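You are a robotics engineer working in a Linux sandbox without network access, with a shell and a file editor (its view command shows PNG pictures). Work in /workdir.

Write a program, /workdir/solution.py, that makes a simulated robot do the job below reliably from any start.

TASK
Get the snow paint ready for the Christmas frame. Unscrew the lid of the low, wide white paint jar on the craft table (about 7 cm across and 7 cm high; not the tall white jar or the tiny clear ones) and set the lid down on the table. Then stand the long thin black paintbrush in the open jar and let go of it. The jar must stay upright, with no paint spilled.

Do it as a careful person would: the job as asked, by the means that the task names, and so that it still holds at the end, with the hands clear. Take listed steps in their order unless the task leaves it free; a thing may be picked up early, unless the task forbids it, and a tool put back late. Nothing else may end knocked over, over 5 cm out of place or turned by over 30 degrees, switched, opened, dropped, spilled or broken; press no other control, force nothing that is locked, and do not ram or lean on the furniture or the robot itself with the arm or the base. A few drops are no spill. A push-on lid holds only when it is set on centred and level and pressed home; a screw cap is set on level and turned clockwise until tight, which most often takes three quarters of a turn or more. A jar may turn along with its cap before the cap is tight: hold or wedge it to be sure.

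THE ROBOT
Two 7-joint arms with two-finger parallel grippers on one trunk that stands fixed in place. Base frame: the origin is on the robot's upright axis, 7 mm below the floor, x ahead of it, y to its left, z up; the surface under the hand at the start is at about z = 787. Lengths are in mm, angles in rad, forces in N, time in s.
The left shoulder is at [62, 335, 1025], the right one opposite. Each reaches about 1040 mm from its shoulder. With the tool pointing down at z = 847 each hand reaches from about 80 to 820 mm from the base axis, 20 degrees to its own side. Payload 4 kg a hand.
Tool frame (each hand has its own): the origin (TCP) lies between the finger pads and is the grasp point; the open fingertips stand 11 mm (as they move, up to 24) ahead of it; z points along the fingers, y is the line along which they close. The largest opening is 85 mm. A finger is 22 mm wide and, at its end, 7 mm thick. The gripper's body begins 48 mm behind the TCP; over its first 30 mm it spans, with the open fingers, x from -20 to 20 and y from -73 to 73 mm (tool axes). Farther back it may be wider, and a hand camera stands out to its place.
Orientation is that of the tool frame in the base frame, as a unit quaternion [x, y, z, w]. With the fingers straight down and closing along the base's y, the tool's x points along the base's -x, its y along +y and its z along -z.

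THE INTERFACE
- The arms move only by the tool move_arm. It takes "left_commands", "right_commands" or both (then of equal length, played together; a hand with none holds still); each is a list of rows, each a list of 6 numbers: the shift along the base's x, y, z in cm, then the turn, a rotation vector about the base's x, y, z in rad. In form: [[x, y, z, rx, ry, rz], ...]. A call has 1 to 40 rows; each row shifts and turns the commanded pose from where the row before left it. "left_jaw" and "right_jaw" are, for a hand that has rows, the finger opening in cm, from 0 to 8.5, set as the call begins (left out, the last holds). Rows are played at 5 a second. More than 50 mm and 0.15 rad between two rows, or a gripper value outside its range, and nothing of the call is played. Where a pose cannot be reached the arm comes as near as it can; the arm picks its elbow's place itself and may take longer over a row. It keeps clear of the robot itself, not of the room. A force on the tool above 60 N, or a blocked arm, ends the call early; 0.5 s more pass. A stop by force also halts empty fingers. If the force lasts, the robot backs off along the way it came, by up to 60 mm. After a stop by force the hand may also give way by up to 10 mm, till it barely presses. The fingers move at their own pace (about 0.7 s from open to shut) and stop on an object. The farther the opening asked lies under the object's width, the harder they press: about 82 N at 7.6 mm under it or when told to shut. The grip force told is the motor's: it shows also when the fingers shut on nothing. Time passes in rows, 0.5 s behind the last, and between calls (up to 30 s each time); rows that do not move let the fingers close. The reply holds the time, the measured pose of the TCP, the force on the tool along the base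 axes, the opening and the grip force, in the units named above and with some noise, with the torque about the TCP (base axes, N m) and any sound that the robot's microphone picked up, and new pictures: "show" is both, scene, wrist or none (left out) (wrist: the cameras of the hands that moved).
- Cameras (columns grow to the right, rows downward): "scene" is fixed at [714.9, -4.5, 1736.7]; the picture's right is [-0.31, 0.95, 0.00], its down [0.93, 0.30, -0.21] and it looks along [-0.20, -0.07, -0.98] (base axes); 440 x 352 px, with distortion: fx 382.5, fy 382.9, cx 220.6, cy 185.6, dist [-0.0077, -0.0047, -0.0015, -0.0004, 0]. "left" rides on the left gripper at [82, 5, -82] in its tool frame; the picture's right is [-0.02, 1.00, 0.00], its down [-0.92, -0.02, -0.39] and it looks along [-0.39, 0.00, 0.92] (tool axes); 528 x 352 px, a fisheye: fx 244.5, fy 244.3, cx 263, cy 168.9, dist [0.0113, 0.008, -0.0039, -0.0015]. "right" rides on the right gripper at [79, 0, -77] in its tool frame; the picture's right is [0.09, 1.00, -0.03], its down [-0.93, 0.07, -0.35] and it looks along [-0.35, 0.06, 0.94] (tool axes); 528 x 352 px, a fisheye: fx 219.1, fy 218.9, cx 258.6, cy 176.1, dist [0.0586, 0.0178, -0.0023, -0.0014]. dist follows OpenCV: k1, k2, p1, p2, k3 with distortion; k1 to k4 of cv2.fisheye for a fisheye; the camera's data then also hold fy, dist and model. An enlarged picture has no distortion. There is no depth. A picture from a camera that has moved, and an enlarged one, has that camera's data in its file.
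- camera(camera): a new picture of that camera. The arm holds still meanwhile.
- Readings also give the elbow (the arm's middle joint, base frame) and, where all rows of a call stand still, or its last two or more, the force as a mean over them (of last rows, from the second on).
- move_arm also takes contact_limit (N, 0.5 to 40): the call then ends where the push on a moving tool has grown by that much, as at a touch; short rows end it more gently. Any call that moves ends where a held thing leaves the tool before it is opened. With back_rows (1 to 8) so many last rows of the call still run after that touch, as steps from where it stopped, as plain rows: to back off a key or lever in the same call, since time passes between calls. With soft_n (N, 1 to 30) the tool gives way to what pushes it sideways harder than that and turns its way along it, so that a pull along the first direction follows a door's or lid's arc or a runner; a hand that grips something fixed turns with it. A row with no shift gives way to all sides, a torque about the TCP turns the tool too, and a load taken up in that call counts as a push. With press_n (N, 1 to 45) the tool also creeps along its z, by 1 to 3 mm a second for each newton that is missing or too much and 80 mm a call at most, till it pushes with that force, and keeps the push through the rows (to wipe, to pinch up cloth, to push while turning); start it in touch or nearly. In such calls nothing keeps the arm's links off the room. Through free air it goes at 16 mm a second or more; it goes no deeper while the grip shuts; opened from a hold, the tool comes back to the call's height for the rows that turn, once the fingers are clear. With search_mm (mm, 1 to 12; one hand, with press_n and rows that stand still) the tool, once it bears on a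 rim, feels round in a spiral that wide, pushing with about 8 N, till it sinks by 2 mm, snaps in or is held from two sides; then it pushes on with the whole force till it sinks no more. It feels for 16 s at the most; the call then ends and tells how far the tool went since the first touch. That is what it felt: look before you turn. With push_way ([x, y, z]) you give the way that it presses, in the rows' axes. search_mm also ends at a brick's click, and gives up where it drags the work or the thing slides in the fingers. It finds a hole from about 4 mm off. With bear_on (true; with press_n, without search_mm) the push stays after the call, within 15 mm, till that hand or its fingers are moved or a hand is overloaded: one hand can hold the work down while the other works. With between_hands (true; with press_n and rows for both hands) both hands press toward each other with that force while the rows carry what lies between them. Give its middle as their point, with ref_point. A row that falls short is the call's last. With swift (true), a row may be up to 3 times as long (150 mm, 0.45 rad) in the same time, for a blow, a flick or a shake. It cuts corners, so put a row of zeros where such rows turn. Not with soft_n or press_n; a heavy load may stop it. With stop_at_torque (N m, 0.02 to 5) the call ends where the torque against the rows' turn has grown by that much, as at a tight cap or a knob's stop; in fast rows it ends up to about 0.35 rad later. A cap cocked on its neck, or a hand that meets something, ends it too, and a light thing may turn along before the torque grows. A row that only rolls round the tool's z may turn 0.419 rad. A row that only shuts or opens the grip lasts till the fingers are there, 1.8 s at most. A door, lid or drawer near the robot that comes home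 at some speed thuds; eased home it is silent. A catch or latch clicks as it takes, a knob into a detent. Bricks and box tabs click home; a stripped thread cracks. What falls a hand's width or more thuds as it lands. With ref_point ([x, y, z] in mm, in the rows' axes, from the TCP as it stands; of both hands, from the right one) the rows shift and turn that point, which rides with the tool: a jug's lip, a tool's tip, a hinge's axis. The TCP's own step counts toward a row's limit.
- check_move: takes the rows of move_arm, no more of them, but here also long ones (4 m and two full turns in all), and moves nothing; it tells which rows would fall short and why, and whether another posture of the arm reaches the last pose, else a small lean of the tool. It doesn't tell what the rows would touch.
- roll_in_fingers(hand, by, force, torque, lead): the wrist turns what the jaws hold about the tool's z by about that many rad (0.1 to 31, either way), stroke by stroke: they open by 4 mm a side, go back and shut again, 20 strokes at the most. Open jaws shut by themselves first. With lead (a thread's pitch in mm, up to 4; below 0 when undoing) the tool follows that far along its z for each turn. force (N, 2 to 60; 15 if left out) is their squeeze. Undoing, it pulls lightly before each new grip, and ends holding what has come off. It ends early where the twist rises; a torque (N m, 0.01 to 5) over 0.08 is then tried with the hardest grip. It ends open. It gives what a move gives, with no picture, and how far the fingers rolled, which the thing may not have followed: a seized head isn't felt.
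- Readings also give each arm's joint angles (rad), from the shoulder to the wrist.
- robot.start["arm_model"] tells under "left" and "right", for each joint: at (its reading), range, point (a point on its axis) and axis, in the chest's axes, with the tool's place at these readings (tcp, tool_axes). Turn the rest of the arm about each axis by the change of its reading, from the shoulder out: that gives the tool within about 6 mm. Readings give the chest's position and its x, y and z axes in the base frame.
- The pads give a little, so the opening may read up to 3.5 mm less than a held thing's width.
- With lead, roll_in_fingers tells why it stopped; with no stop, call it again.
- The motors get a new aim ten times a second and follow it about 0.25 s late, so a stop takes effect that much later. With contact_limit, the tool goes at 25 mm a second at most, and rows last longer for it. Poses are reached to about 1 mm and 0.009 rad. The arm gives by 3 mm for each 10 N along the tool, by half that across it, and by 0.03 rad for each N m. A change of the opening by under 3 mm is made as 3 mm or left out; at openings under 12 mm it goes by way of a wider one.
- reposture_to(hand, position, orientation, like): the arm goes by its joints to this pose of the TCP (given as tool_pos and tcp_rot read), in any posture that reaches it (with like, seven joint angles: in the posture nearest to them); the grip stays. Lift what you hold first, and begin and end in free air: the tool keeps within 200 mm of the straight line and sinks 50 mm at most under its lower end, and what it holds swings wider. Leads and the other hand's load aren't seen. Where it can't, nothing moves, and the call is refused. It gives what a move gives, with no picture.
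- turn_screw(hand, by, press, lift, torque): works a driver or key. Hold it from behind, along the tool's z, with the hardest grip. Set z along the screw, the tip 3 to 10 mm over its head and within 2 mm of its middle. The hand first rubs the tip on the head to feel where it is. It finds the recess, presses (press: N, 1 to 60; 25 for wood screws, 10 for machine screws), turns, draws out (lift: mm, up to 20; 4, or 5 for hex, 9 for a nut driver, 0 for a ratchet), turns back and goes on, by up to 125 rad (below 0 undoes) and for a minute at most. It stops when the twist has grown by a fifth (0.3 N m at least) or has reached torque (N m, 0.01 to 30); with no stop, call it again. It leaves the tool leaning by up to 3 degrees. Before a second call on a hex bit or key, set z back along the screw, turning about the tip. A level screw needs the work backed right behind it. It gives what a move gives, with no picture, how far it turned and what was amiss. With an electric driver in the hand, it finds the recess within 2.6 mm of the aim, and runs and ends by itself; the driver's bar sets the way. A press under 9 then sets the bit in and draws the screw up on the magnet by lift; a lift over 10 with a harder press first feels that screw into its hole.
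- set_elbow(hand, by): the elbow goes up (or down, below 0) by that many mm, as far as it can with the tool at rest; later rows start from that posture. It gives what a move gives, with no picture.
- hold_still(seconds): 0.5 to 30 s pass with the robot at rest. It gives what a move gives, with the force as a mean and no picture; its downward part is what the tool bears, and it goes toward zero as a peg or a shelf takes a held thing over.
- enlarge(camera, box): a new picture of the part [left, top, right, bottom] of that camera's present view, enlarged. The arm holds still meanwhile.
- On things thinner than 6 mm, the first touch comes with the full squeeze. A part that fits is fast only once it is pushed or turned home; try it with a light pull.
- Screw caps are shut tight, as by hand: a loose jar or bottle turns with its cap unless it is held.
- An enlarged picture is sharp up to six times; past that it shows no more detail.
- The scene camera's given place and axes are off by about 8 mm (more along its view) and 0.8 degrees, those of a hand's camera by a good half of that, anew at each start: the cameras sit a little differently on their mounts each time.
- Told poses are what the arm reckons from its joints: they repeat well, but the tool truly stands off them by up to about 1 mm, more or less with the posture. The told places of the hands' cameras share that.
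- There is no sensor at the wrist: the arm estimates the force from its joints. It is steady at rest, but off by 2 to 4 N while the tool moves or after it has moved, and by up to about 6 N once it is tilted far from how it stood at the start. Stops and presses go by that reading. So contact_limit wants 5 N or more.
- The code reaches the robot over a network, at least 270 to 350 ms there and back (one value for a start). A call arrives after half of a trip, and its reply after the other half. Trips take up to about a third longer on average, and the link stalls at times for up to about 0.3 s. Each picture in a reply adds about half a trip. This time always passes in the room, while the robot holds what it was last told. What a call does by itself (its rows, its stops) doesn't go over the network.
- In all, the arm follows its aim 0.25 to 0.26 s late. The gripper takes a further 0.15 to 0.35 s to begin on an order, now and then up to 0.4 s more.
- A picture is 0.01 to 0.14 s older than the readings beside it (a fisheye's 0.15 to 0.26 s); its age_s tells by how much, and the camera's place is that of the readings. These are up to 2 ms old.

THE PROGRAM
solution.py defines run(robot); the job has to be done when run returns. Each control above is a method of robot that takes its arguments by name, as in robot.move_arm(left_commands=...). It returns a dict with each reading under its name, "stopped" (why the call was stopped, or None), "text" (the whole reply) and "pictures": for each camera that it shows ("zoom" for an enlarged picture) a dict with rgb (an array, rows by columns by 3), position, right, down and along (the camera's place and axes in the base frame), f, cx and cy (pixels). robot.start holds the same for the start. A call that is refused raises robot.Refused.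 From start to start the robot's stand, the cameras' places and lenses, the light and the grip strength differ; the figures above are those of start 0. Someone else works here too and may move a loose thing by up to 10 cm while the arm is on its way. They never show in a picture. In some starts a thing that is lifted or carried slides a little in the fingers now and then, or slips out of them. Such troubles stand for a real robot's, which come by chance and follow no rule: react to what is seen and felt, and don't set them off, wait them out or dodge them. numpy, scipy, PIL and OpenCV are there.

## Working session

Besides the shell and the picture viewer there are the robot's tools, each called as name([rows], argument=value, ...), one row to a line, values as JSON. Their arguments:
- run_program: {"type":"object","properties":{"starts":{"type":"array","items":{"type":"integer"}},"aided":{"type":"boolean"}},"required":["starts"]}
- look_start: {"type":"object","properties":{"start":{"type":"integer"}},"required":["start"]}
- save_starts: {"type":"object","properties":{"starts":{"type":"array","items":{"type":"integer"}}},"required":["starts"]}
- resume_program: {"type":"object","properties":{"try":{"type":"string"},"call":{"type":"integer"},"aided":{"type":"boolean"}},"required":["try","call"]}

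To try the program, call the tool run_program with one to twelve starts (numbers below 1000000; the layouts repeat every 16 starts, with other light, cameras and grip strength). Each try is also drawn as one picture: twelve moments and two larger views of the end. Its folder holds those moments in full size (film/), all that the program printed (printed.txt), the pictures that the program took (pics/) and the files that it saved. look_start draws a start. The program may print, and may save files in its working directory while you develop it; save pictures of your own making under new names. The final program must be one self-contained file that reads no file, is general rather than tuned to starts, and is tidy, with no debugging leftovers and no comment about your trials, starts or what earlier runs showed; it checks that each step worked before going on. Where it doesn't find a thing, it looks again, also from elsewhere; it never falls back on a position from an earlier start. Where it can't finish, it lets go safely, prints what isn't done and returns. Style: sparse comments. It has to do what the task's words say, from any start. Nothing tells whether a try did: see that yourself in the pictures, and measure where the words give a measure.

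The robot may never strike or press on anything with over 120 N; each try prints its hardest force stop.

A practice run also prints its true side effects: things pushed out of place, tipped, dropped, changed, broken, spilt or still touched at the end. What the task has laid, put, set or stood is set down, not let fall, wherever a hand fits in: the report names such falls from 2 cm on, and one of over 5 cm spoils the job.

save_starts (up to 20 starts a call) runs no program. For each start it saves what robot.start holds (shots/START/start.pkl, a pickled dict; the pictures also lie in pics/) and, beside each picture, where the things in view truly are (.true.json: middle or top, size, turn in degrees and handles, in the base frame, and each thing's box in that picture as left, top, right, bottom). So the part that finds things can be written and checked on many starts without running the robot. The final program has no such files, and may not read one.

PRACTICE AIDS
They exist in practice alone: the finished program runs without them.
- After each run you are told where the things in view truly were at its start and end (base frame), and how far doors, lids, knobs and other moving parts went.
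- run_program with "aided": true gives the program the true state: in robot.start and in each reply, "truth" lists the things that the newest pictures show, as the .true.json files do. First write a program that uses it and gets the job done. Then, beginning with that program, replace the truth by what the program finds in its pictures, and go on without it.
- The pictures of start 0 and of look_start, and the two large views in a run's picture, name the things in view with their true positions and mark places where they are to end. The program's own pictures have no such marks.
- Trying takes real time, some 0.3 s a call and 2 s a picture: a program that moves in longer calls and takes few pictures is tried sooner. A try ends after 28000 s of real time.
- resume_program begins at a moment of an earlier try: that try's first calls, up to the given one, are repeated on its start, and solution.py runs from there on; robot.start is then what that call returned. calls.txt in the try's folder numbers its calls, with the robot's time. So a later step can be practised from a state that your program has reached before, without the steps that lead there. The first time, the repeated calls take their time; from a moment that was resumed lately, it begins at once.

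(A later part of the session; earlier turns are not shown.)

View /workdir/v/m.png

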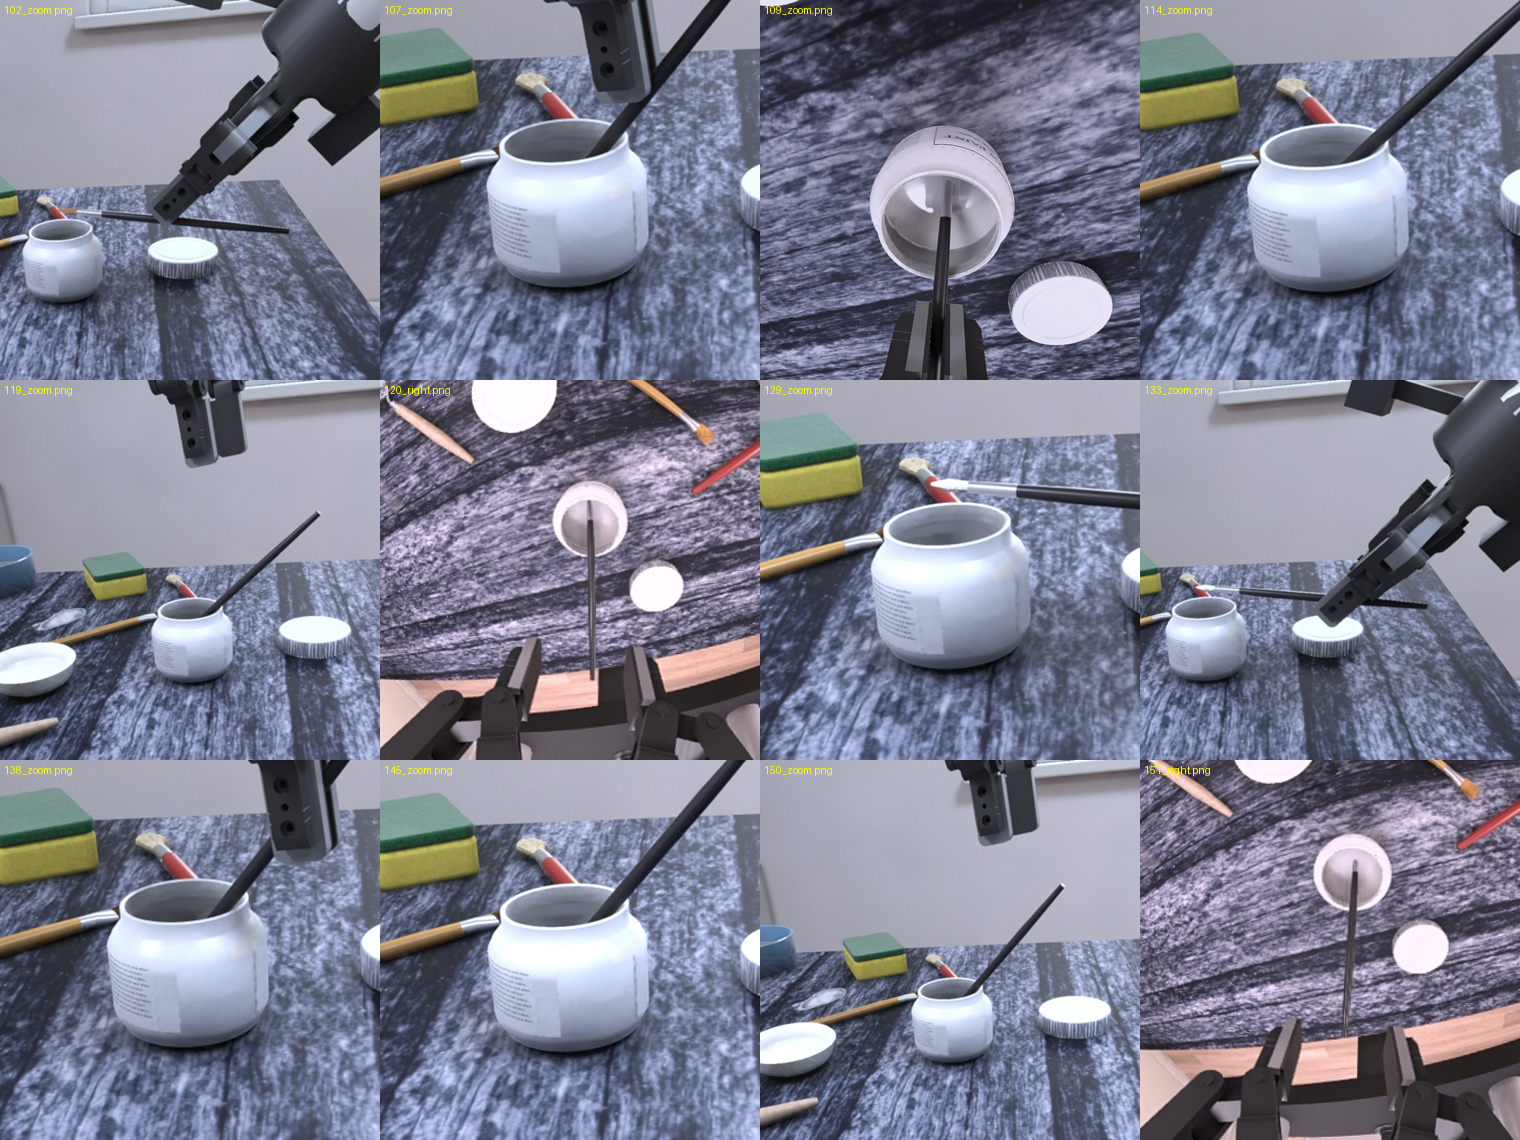

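```bash
cd /workdir && sed -n 1,290p solution.py
```

```text
"""Unscrew the snow paint jar, set its lid down and stand the thin black brush in it."""
import itertools
from contextlib import suppress
from dataclasses import dataclass

import cv2
import numpy as np
from scipy import ndimage
from scipy.optimize import least_squares
from scipy.spatial.transform import Rotation

UP = np.array([0.0, 0.0, 1.0])
EAST, NORTH = np.eye(3)[:2]


def unit(v):
    return v / np.maximum(np.linalg.norm(v, axis=-1, keepdims=True), 1e-9)


def heading(yaw):
    return np.stack([np.cos(yaw), np.sin(yaw), np.zeros_like(yaw)], -1)


def bearing(v):
    return float(np.arctan2(v[1], v[0]))


def wrap(angle):
    return (angle + np.pi) % (2 * np.pi) - np.pi


def gap(a, b):
    return np.linalg.norm(np.asarray(a)[..., :2] - np.asarray(b)[..., :2], axis=-1)


def grid(centre, half_u, half_v, cell, u=EAST, v=NORTH):
    """Points on a plane: rows run along u, columns along v."""
    a, b = (np.arange(-int(h / cell), int(h / cell) + 1) * cell for h in (half_u, half_v))
    return centre + a[:, None, None] * u + b[None, :, None] * v


def blur(image, sigma):
    return cv2.GaussianBlur(image, (0, 0), sigma) if sigma > 0.3 else image


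def warp(image, matrix):
    return cv2.warpAffine(image, matrix, image.shape[1::-1], borderMode=cv2.BORDER_REPLICATE)


def peak_offset(before, at, after):
    return 0.5 * (after - before) / np.maximum(2 * at - before - after, 1e-9)


class View:
    """A picture with its camera; `mount` is that camera's shared pose correction."""

    def __init__(self, picture, camera, mount):
        self.camera, self.mount = camera, mount
        self.rgb = np.asarray(picture["rgb"], np.float32)
        self.size = np.array(self.rgb.shape[1::-1])
        self.told_at = np.array(picture["position"], float)
        self.told_axes = np.array([picture[k] for k in ("right", "down", "along")], float)
        self.focal = np.array([picture["f"], picture.get("fy", picture["f"])], float)
        self.middle = np.array([picture["cx"], picture["cy"]], float)
        self.fisheye = picture.get("model") == "fisheye"
        self.dist = np.r_[picture.get("dist", []), np.zeros(5)][:5]

    def frame(self, mount=None):
        mount = self.mount if mount is None else mount
        return (self.told_at + mount[:3] @ self.told_axes,
                Rotation.from_rotvec(mount[3:]).as_matrix() @ self.told_axes)

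    @property
    def eye(self):
        return self.frame()[0]

    def local(self, points):
        eye, axes = self.frame()
        return (points - eye) @ axes.T

    def project(self, points):
        x, y, z = np.moveaxis(self.local(points), -1, 0)
        k = self.dist
        if self.fisheye:
            r = np.hypot(x, y) + 1e-9
            t = np.minimum(np.arctan2(r, z), 1.4)
            scale = t * np.polyval([k[3], k[2], k[1], k[0], 1], t * t) / r
            x, y, seen = x * scale, y * scale, t < 1.05
        else:
            x, y = x / np.maximum(z, 1), y / np.maximum(z, 1)
            r2 = x * x + y * y
            scale = np.polyval([k[4], k[1], k[0], 1], r2)
            x, y = (x * scale + 2 * k[2] * x * y + k[3] * (r2 + 2 * x * x),
                    y * scale + 2 * k[3] * x * y + k[2] * (r2 + 2 * y * y))
            seen = (z > 1) & (r2 < 4)
        return np.where(seen[..., None], np.stack([x, y], -1) * self.focal + self.middle, -1e4)

    def sees(self, points):
        uv = self.project(points)
        return ((uv > 3) & (uv < self.size - 4)).all(-1)

    def pixel(self, point):
        """The width of a pixel in mm at that point."""
        return np.linalg.norm(point - self.eye, axis=-1) / self.focal[0]

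    def sample(self, points, smooth=0.0):
        """The colours at a 2-D array of points, smoothed over so many mm."""
        uv = self.project(points).astype(np.float32)
        image = blur(self.rgb, smooth / self.pixel(points.mean((0, 1))))
        return cv2.remap(image, uv, None, cv2.INTER_LINEAR, borderMode=cv2.BORDER_REPLICATE)


MOUNT_DOUBT = np.array([5, 5, 12, 0.008, 0.008, 0.008])


def grain_matches(views, centre, reach):
    """Match patches of the table's grain between the views' top-down projections."""
    cell, half = 2.0, 14
    span = int(reach / cell)
    points = grid(centre, 330, 450, cell)
    spots = list(itertools.product(*(range(half + span, n - half - span, 20) for n in points.shape[:2])))
    maps = []
    for view in views:
        grey = np.log(view.sample(points, 0.8).mean(-1) + 20)
        steep = unit(view.eye - points)[..., 2] > 0.4
        usable = ndimage.minimum_filter(view.sees(points) & steep, 2 * half + 1)
        maps.append((blur(grey, 0.8) - blur(grey, 3.0), usable))
    matches = []
    for a, b in itertools.combinations(range(len(views)), 2):
        found = []
        for i, j in spots:
            if not (maps[a][1][i, j] and maps[b][1][i, j]):
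                continue
            patch = maps[a][0][i - half:i + half + 1, j - half:j + half + 1]
            wide = half + span
            fit = cv2.matchTemplate(maps[b][0][i - wide:i + wide + 1, j - wide:j + wide + 1],
                                    patch, cv2.TM_CCOEFF_NORMED)
            r, c = np.unravel_index(fit.argmax(), fit.shape)
            if fit[r, c] > 0.65 and 0 < r < 2 * span and 0 < c < 2 * span:
                shift = [r - span + peak_offset(*fit[r - 1:r + 2, c]),
                         c - span + peak_offset(*fit[r, c - 1:c + 2]), 0]
                found.append((points[i, j], points[i, j] + cell * np.array(shift)))
        if len(found) >= 4:
            here, there = np.array(found).transpose(1, 0, 2)
            noise = (0.5 + 0.2 * np.maximum(views[a].pixel(here), views[b].pixel(here)))[:, None]
            matches.append((a, views[a].local(here), b, views[b].local(there), noise))
    return matches


def calibrate(views, mounts, centre, reach):
    """Correct the camera mounts in place; give the points of the table top on which the views agree."""
    matches = grain_matches(views, centre, reach)
    if not matches:
        return np.empty((0, 3))
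    names = list(mounts)
    doubt = np.concatenate([MOUNT_DOUBT * (1 if name == "scene" else 0.6) for name in names])

    def landings(x):
        frames = [view.frame(x[:-1].reshape(-1, 6)[names.index(view.camera)]) for view in views]

        def land(k, rays):
            eye, axes = frames[k]
            rays = rays @ axes
            return eye + rays * (x[-1] - eye[2]) / rays[:, 2:]
        return np.concatenate([[land(a, p), land(b, q)] for a, p, b, q, _ in matches], 1)

    def misses(x):
        return np.subtract(*landings(x))[:, :2] / noise

    noise = np.concatenate([match[-1] for match in matches])
    x = np.r_[np.concatenate([mounts[name] for name in names]), centre[2]]
    for scale in np.geomspace(reach / 2, 0.7, 6):
        weight = 1 / (1 + (misses(x) ** 2).sum(1, keepdims=True) / scale ** 2)
        x = least_squares(lambda y: np.r_[(misses(y) * weight).ravel(), y[:-1] / doubt],
                          x, x_scale=np.r_[doubt, 5], max_nfev=4).x
    for name, fix in zip(names, x[:-1].reshape(-1, 6)):
        mounts[name][:] = fix
    return landings(x)[0, np.linalg.norm(misses(x), axis=1) < 1.5]


def rough_table_height(views):
    """The height at which the views' top-down projections agree best."""
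    def agreement(z):
        points = grid(np.array([600.0, 0.0, z]), 250, 400, 5.0)
        maps = []
        for view in views:
            grey = np.log(view.sample(points, 3.0).mean(-1) + 20)
            maps.append(np.clip(blur(grey, 1.5) - blur(grey, 7), -0.3, 0.3) * view.sees(points))
        return sum((a * b).sum() for a, b in itertools.combinations(maps, 2))
    return float(max(np.arange(700, 870, 10), key=agreement))


def free_room(views, table_points):
    """Points on the table top, and how far each is from any thing or edge."""
    cell = 3.0
    points = grid(table_points.mean(0), 400, 550, cell)
    top = np.zeros(points.shape[:2], np.uint8)
    cv2.fillConvexPoly(top, cv2.convexHull(np.int32((table_points - points[0, 0])[:, 1::-1] / cell)), 1)
    bare = top > 0
    for view in views:
        seen = view.sees(points) & (top > 0)
        red, green, blue = cv2.split(np.log(view.sample(points, 2.0) + 15))
        light, tint = (red + green + blue) / 3, np.dstack([red - blue, green - blue])
        coloured = np.linalg.norm(tint - np.median(tint[seen], 0), axis=-1) > 0.25
        pale = light > np.percentile(light[seen], [50, 99.8]) @ [0.25, 0.75]
        things = ndimage.binary_opening(coloured, np.ones((2, 2))) | ndimage.binary_opening(pale, np.ones((4, 4)))
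        bare &= ~(seen & things)
    return points[bare], cell * ndimage.distance_transform_edt(bare)[bare]


def turned(*corners):
    """Radius and height samples of a solid of revolution, from its (height, radius) corners."""
    heights, radii = np.array(corners, float).T
    levels = np.union1d(heights, np.arange(heights[0], heights[-1], 2.0))
    return np.interp(levels, heights, radii), levels


BODY = (0, 27.5), (10, 34.2), (41, 34.2), (50, 27.2)
SHUT_JAR = turned(*BODY, (51, 32), (65.3, 32), (66.3, 31))
OPEN_JAR = turned(*BODY, (56.2, 27.2))
LID_TOP = turned((14, 32), (15.5, 31.5))


@dataclass
class Round:
    foot: np.ndarray
    scale: float = 1.0
    score: float = 0.0


def clearance(eye, points, shape, foot, scale):
    """How far the sight lines through the points pass outside the shape."""
    radii, levels = shape
    rays = (points - eye)[..., None, :]
    crossings = eye + rays * ((foot[2] + scale * levels - eye[2]) / rays[..., 2])[..., None]
    return (gap(crossings, foot) - scale * radii).min(-1)


def outline(view, shape, foot, scale, window):
    """Along spokes round the expected shape: the sharpest fall in brightness and its contrast."""
    middle = foot + UP * shape[1][-1] * scale / 2
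    sight = unit(middle - view.eye)
    across = unit(np.cross(sight, view.told_axes[1]))
    spokes = heading(np.linspace(0, 2 * np.pi, 72, endpoint=False)) @ [across, np.cross(sight, across), sight]
    points = middle + spokes[:, None] * np.arange(10, 70, 0.4)[:, None]
    soft = max(0.5, 0.4 * view.pixel(middle))
    grey = view.sample(points, soft).min(-1)
    near = np.abs(clearance(view.eye, points, shape, foot, scale)) < window + view.pixel(middle)
    spoke, edge = np.arange(len(spokes)), (-np.gradient(grey, axis=1) * near).argmax(1)
    inner, outer = (grey[spoke, np.clip(edge + side * int(6 * soft), 0, grey.shape[1] - 1)] for side in (-1, 1))
    found = points[spoke, edge]
    return found, np.clip(2.5 * np.log((inner + 10) / (outer + 10)), 0, 1) * view.sees(found)


def fit_round(views, shape, guess, table, spread=(1.5, 0.03)):
    """Fit a white shape to its outlines; `spread` is the doubt in its foot's height and in its scale."""
    x = np.r_[guess.foot[:2], table, guess.scale]
    noise = [0.4 + 0.4 * view.pixel(guess.foot) for view in views]

    def misses(y, edges):
        return np.array([clearance(view.eye, points, shape, y[:3], y[3]) / n
                         for view, (points, _), n in zip(views, edges, noise)])

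    for window in (14, 10, 6, 4, 2.5):
        edges = [outline(view, shape, x[:3], x[3], window) for view in views]
        weight = np.array([contrast for _, contrast in edges]) / (1 + (misses(x, edges) / window) ** 2) / 4
        x = least_squares(lambda y: np.r_[(misses(y, edges) * weight).ravel(), (y[2:] - [table, guess.scale]) / spread],
                          x, x_scale=[1, 1, 1, 0.02], max_nfev=5).x
    edges = [outline(view, shape, x[:3], x[3], 6) for view in views]
    agreed = np.array([contrast for _, contrast in edges]) * (np.abs(misses(x, edges)) < 2.5)
    seen = np.array([view.sees(points).mean() for view, (points, _) in zip(views, edges)])
    best_views = sorted(agreed[seen > 0.6].mean(1) / seen[seen > 0.6])[-2:] or [0]
    return Round(x[:3], x[3], np.mean(best_views) - 4 * max(0, abs(x[3] - 1) - 0.06))


def find_round(views, shape, centre, reach):
    """Fits of the shape to the white blobs near the centre."""
    points = grid(centre + UP * shape[1][-1], reach, reach, 3.0)
    fits = []
    for view in views:
        white = ndimage.minimum_filter(view.sample(points, 1.5).min(-1), 5)
        blob = (blur(white, 4) - blur(white, 12)) * view.sees(points)
        peaks = (blob == ndimage.maximum_filter(blob, 15)) & (blob > 0)
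        for spot in [*points[peaks][np.argsort(-blob[peaks])[:7]], centre]:
            if not any(gap(spot, fit.foot) < 8 for fit in fits):
                fits.append(fit_round(views, shape, Round(spot), centre[2], (4, 0.03)))
    return fits


BRISTLES, FERRULE, BRUSH_LENGTH, BRUSH_RADIUS = 16, 39, 180, 3.0
```

```bash
cd /workdir && sed -n 290,560p solution.py; grep -nE "open\(|pickle|imwrite|\.save\(|truth|np\.load|print\(" solution.py; python3 -m pyflakes solution.py 2>&1 | head
```

```text
BRISTLES, FERRULE, BRUSH_LENGTH, BRUSH_RADIUS = 16, 39, 180, 3.0
HANDLE_PARTS = (FERRULE, BRUSH_LENGTH), (FERRULE, 75), (100, BRUSH_LENGTH)


@dataclass
class Brush:
    tip: np.ndarray
    way: np.ndarray  # from the handle toward the tip
    score: float = 0.0

    def at(self, from_tip):
        return self.tip - from_tip * self.way

    def seen_from(self, position, axes):
        return Brush((self.tip - position) @ axes, self.way @ axes, self.score)


def brush_likeness(light, warmth, seen, cell, part, dipped):
    """For each cell, how well it fits the tip of a brush that points down the rows and shows that part."""
    def mean(image, begin, end, aside=0):
        shift = np.float32([[1, 0, aside / cell], [0, 1, (begin + end) / 2 / cell]])
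        return warp(cv2.blur(image, (1, int((end - begin) / cell) | 1)), shift)

    def deviation(begin, end):
        return np.sqrt(np.abs(mean(light ** 2, begin, end) - mean(light, begin, end) ** 2))

    def beside(image, pick, aside):
        return pick(mean(image, -2, 2, -aside), mean(image, -2, 2, aside))

    def stands_out(image, aside, *rivals):
        tuft = mean(image, 3, BRISTLES)
        return tuft - np.max([beside(tuft, np.maximum, aside), mean(image, -12, -3), *rivals], 0)

    light, warmth = (cv2.blur(image, (int(3 / cell) | 1, 1)) for image in (light, warmth))
    shaft = part[0] + 4, min(part[1], BRUSH_LENGTH - 30)
    uneven, blotchy = deviation(*shaft), deviation(BRISTLES + 4, FERRULE - 4)
    dark = mean(np.clip(beside(light, np.minimum, 5.5) - light, -0.3, 0.5), *part)
    handle = 3 * dark + np.log((beside(uneven, np.minimum, 6) + 0.05) / (uneven + 0.05))
    shine, tint = mean(light, BRISTLES, FERRULE), mean(warmth, BRISTLES, FERRULE)
    coloured = np.abs(tint - mean(warmth, *shaft))
    ferrule = shine - mean(light, FERRULE, FERRULE + 23) - 2 * coloured
    bristles = 2.5 * stands_out(warmth, 7, tint)
    if dipped:
        coated = np.exp(-((blotchy + deviation(5, BRISTLES)) / 0.12) ** 2 - (coloured / 0.2) ** 2)
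        bristles = np.maximum(bristles, 2 * coated * stands_out(light, 9))
    plain = np.exp(-(uneven / 0.35) ** 2 - (blotchy / 0.2) ** 2)
    return np.tanh(np.maximum([handle, ferrule, bristles], 0.02)).prod(0) * plain * mean(seen, 0, shaft[1]) ** 4


def match_brush(view, dipped, centre, half_u, half_v, cell, angles, u=EAST, v=NORTH, part=HANDLE_PARTS[0]):
    """The best brush for each angle on the plane through the centre, the best first."""
    points = grid(centre, half_u, half_v, cell, u, v)
    red, green, blue = cv2.split(np.log(view.sample(points, cell / 2) + 10))
    layers = np.dstack([(red + green + blue) / 3, red - blue, view.sees(points)])
    middle = np.array(points.shape[:2]) // 2
    found = []
    for angle in angles:
        spin = cv2.getRotationMatrix2D(middle[::-1].tolist(), -np.degrees(angle), 1)
        likeness = brush_likeness(*cv2.split(warp(layers, spin)), cell, part, dipped)
        along, aside = (np.unravel_index(likeness.argmax(), likeness.shape) - middle) * cell
        way, side = np.cos(angle) * u + np.sin(angle) * v, np.cos(angle) * v - np.sin(angle) * u
        found.append(Brush(centre + along * way + aside * side, way, likeness.max()))
    return sorted(found, key=lambda brush: -brush.score)


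def fit_brush(view, dipped, guess, normal, part):
    """The brush near a guess, on the plane with that normal."""
    for half_u, half_v, cell, swing in ((130, 80, 1.0, 0.6), (105, 18, 0.5, 0.03)):
        guess = match_brush(view, dipped, guess.at(BRUSH_LENGTH / 2), half_u, half_v, cell,
                            np.linspace(-swing, swing, 61), guess.way, np.cross(normal, guess.way), part)[0]
    return guess


def brush_candidates(view, dipped, centre, reach):
    apart, angles = [], np.radians(np.arange(0, 360, 1.5))
    for brush in match_brush(view, dipped, centre + BRUSH_RADIUS * UP, reach, reach, 1.6, angles):
        if brush.score > 0.02 and all(gap(brush.tip, other.tip) > 30 for other in apart):
            apart.append(brush)
    return apart[:3]


def leaning_brush(side_view, top_view, jar):
    """The brush whose thin dark handle leans out over the open jar's rim."""
    yaws, leans = (a.reshape(-1, 1) for a in np.meshgrid(np.arange(0, 2 * np.pi, 0.03), np.arange(0.5, 1.4, 0.015)))
    outward = np.sin(leans)[..., None] * heading(yaws) + np.cos(leans)[..., None] * UP
    rim = jar.foot + jar.scale * (22.5 * heading(yaws) + 58 * UP)

    def contrast(view, begin, end):
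        points = rim + outward * np.linspace(begin, end, 25)[:, None]
        aside = 6 * unit(np.cross(outward, points - view.eye))
        left, core, right = (np.log(view.sample(points + k * aside, 1.2).mean(-1) + 10) for k in (-1, 0, 1))
        return np.median((np.minimum(left, right) - core) * view.sees(points), 1).clip(0.05)

    score = np.sqrt(contrast(side_view, 20, 95) * contrast(top_view, -18, 12))
    best = score.argmax()
    return Brush(rim[best, 0] - 65 * outward[best, 0], -outward[best, 0], score[best])


CAMERAS = "scene", "left", "right"
WRIST, WIDE_OPEN = 310, 85
ARM_SPAN = np.array([310, 708])
PAD_CORNER = np.array([-11, 0, 23.6])
HAND_SHAPE = np.array([(x, y * half, z) for z, half in ((20, 22), (-20, 55), (-60, 75))
                       for x in (-15, 15) for y in np.linspace(-1, 1, 7)])
POSTURES = {"left": [0.8, 0.95, 0.6, 2.2, 0.6, -1.5, -0.5], "right": [0.1, 0.7, -0.5, 1.3, 0.4, 1.3, -1.3]}


class Trouble(Exception):
    """A step can't be done."""


def tool_axes(yaw, tilt):
    """Jaws level, fingers tilted from straight down toward the yaw."""
    ahead = heading(yaw)
    x, z = np.cos(tilt) * ahead + np.sin(tilt) * UP, np.sin(tilt) * ahead - np.cos(tilt) * UP
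    return np.column_stack([x, np.cross(z, x), z])


def row(rise=0.0, turn=0.0):
    return [0, 0, rise / 10, 0, 0, turn]


class Hand:
    """One arm and its gripper; `readings` is shared between the hands."""

    def __init__(self, robot, readings, name):
        self.robot, self.readings, self.name = robot, readings, name
        side = 1 if name == "left" else -1
        self.shoulder = np.array([62, 335 * side, 1025])
        self.middle_yaw = -0.5 * side
        self.jaw = WIDE_OPEN
        self.postured = False

    @property
    def position(self):
        return np.array(self.readings[f"{self.name}_tool_pos"], float)

    @property
    def axes(self):
        return Rotation.from_quat(self.readings[f"{self.name}_tcp_rot"]).as_matrix()

    @property
    def attitude(self):
        x, y, z = self.axes.T
        return np.array([self.own_yaw(bearing(y) + np.pi / 2), np.arctan2(x[2], -z[2])])

    @property
    def opening(self):
        return self.readings[f"{self.name}_opening"]

    @property
    def holds(self):
        return self.opening > self.jaw + 2 and self.readings[f"{self.name}_grasp_force"] > 5

    def hides(self, eye, point):
        """Whether a finger is in that line of sight."""
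        finger = np.linspace([0, 45, -60], [0, self.opening / 2 + 4, 12], 8)
        fingers = self.position + np.r_[finger, finger * [1, -1, 1]] @ self.axes.T
        return np.linalg.norm(np.cross(fingers - eye, unit(point - eye)), axis=1).min() < 16

    def own_yaw(self, yaw):
        """The same heading within the wrist's range."""
        return self.middle_yaw + wrap(yaw - self.middle_yaw)

    def into_reach(self, position, attitude=(0, 0)):
        """The level shift that makes a pose neither too near for the arm nor too far."""
        wrist = position - WRIST * tool_axes(*attitude)[:, 2] - self.shoulder
        distance, limits = np.linalg.norm(wrist[:2]), np.sqrt(np.maximum(ARM_SPAN ** 2 - wrist[2] ** 2, 0))
        return (np.clip(distance, *limits) - distance) * heading(bearing(wrist))

    def rows_to(self, position, attitude, step):
        shift, swing = position - self.position, attitude - self.attitude
        roll = Rotation.from_matrix(tool_axes(*self.attitude).T @ self.axes).as_rotvec()
        count = int(max(np.linalg.norm(shift) / step, (np.linalg.norm(swing) + np.linalg.norm(roll)) / 0.13)) + 1
        frames = [Rotation.from_matrix(tool_axes(*attitude - rest * swing)) * Rotation.from_rotvec(rest * roll)
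                  for rest in np.linspace(1, 0, count + 1)]
        return [np.r_[shift / count / 10, (b * a.inv()).as_rotvec()].tolist() for a, b in zip(frames, frames[1:])]

    def reaches(self, position, attitude):
        rows = self.rows_to(position, attitude, 50)[:40]
        return "every row is in reach" in self.robot.check_move(**{f"{self.name}_commands": rows})["text"]

    def play(self, rows, jaw=None, **options):
        """Play the rows; False if a touch or a lost grip stopped them."""
        if jaw is not None:
            self.jaw = float(min(jaw, WIDE_OPEN))
            options[f"{self.name}_jaw"] = self.jaw / 10
        for first in range(0, len(rows), 40):
            self.readings.update(self.robot.move_arm(**{f"{self.name}_commands": rows[first:first + 40]}, **options))
            if self.readings["stopped"]:
                return False
        return True

    def go(self, position, attitude=None, step=35, **options):
        """Move straight to a pose; False if the tool didn't get there."""
        attitude = self.attitude if attitude is None else np.array(attitude)
        return (self.play(self.rows_to(position, attitude, step), **options)
                and np.linalg.norm(self.position - position) < 5
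                and np.abs(wrap(self.attitude - attitude)).max() < 0.06)

    def travel(self, position, attitude, **options):
        """Like go, through free air; the first time it also gives the arm its working posture."""
        if not self.postured:
            with suppress(self.robot.Refused):
                self.readings.update(self.robot.reposture_to(
                    hand=self.name, position=position.tolist(), like=POSTURES[self.name],
                    orientation=Rotation.from_matrix(tool_axes(*attitude)).as_quat().tolist()))
                self.postured = True
        return self.go(position, attitude, **options)

    def rise_to(self, height):
        return self.position[2] > height - 5 or self.go(np.r_[self.position[:2], height], step=15)

    def lower_to_touch(self, height):
        self.go(np.r_[self.position[:2], height], step=2, contact_limit=6)

    def set_jaw(self, width):
        self.play([row()], jaw=width)


class Eyes:
    """The cameras, and what they tell of the table."""

    def __init__(self, robot):
        self.robot = robot
        self.mounts = {camera: np.zeros(6) for camera in CAMERAS}
        self.overview = [self.view(robot.start, camera) for camera in CAMERAS]
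        self.middle = np.array([600, 0, rough_table_height(self.overview)])
        self.table_points = None

    @property
    def table(self):
        return self.middle[2]

    def view(self, reply, camera):
        pictures = reply["pictures"]
        return View(pictures.get("zoom") or pictures[camera], camera, self.mounts[camera])

    def look(self, camera):
        return self.view(self.robot.camera(camera=camera), camera)

    def look_at(self, camera, point, radius):
        wide = self.look(camera)
        half = radius / wide.pixel(point)
        if half > 150 or not wide.sees(point):
            return wide
        middle = np.clip(wide.project(point), half, wide.size - half)
        box = np.r_[middle - half, middle + half].astype(int).tolist()
        return self.view(self.robot.enlarge(camera=camera, box=box), camera)

    def measure_table(self, more_views, reaches):
        for reach in reaches:
            points = calibrate(self.overview + more_views, self.mounts, self.middle, reach)
            if len(points) < 20:
                raise Trouble("the cameras don't agree on the table top")
            self.table_points, self.middle[2] = points, points[0, 2]


GOOD_JAR, FAIR_JAR, GOOD_LID, GOOD_BRUSH, FAIR_BRUSH = 0.72, 0.45, 0.55, 0.22, 0.13
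HOLD_TILT, WATCH_YAW, WATCH_TILT, MOST_LEAN = np.radians([72, -86, 80, 46])
HALF_STROKE, THREAD_PITCH = 0.7, 4.0
JAR_SQUEEZE, LID_GRIP, CARRY_HEIGHT = 58, 21, 95
# The brush in the jar: its tip's mm past the axis and over the foot, then its lean in degrees.
IN_MOUTH, STANDING = (2, 42, 40.5), (23, 4.5, 40.5)
# A grasp of the brush: mm from its tip, then the hand's yaw and tilt against it in degrees.
STAND_GRASPS = [(grip, 0, tilt) for grip in (94, 125, 155) for tilt in (42, 36, 50, 30, 60, 22)]
SHIFT_GRASPS = [(grip, yaw, tilt) for tilt in (0, 30, 55) for grip in (94, 130, 60, 155, 40) for yaw in (0, 180)]
LOOKOUTS = ((450, -300, 260), (0.5, 0.6)), ((560, -100, 240), (0.4, 0.7)), ((480, -250, 280), (-0.6, 0.2))


class Job:
1000:        print("Done: the lid lies on the table and the brush stands in the jar.")
1002:        print(f"Not done: {', '.join(name for name, _ in steps)} ({trouble}).")
python3.13: No module named pyflakes
```

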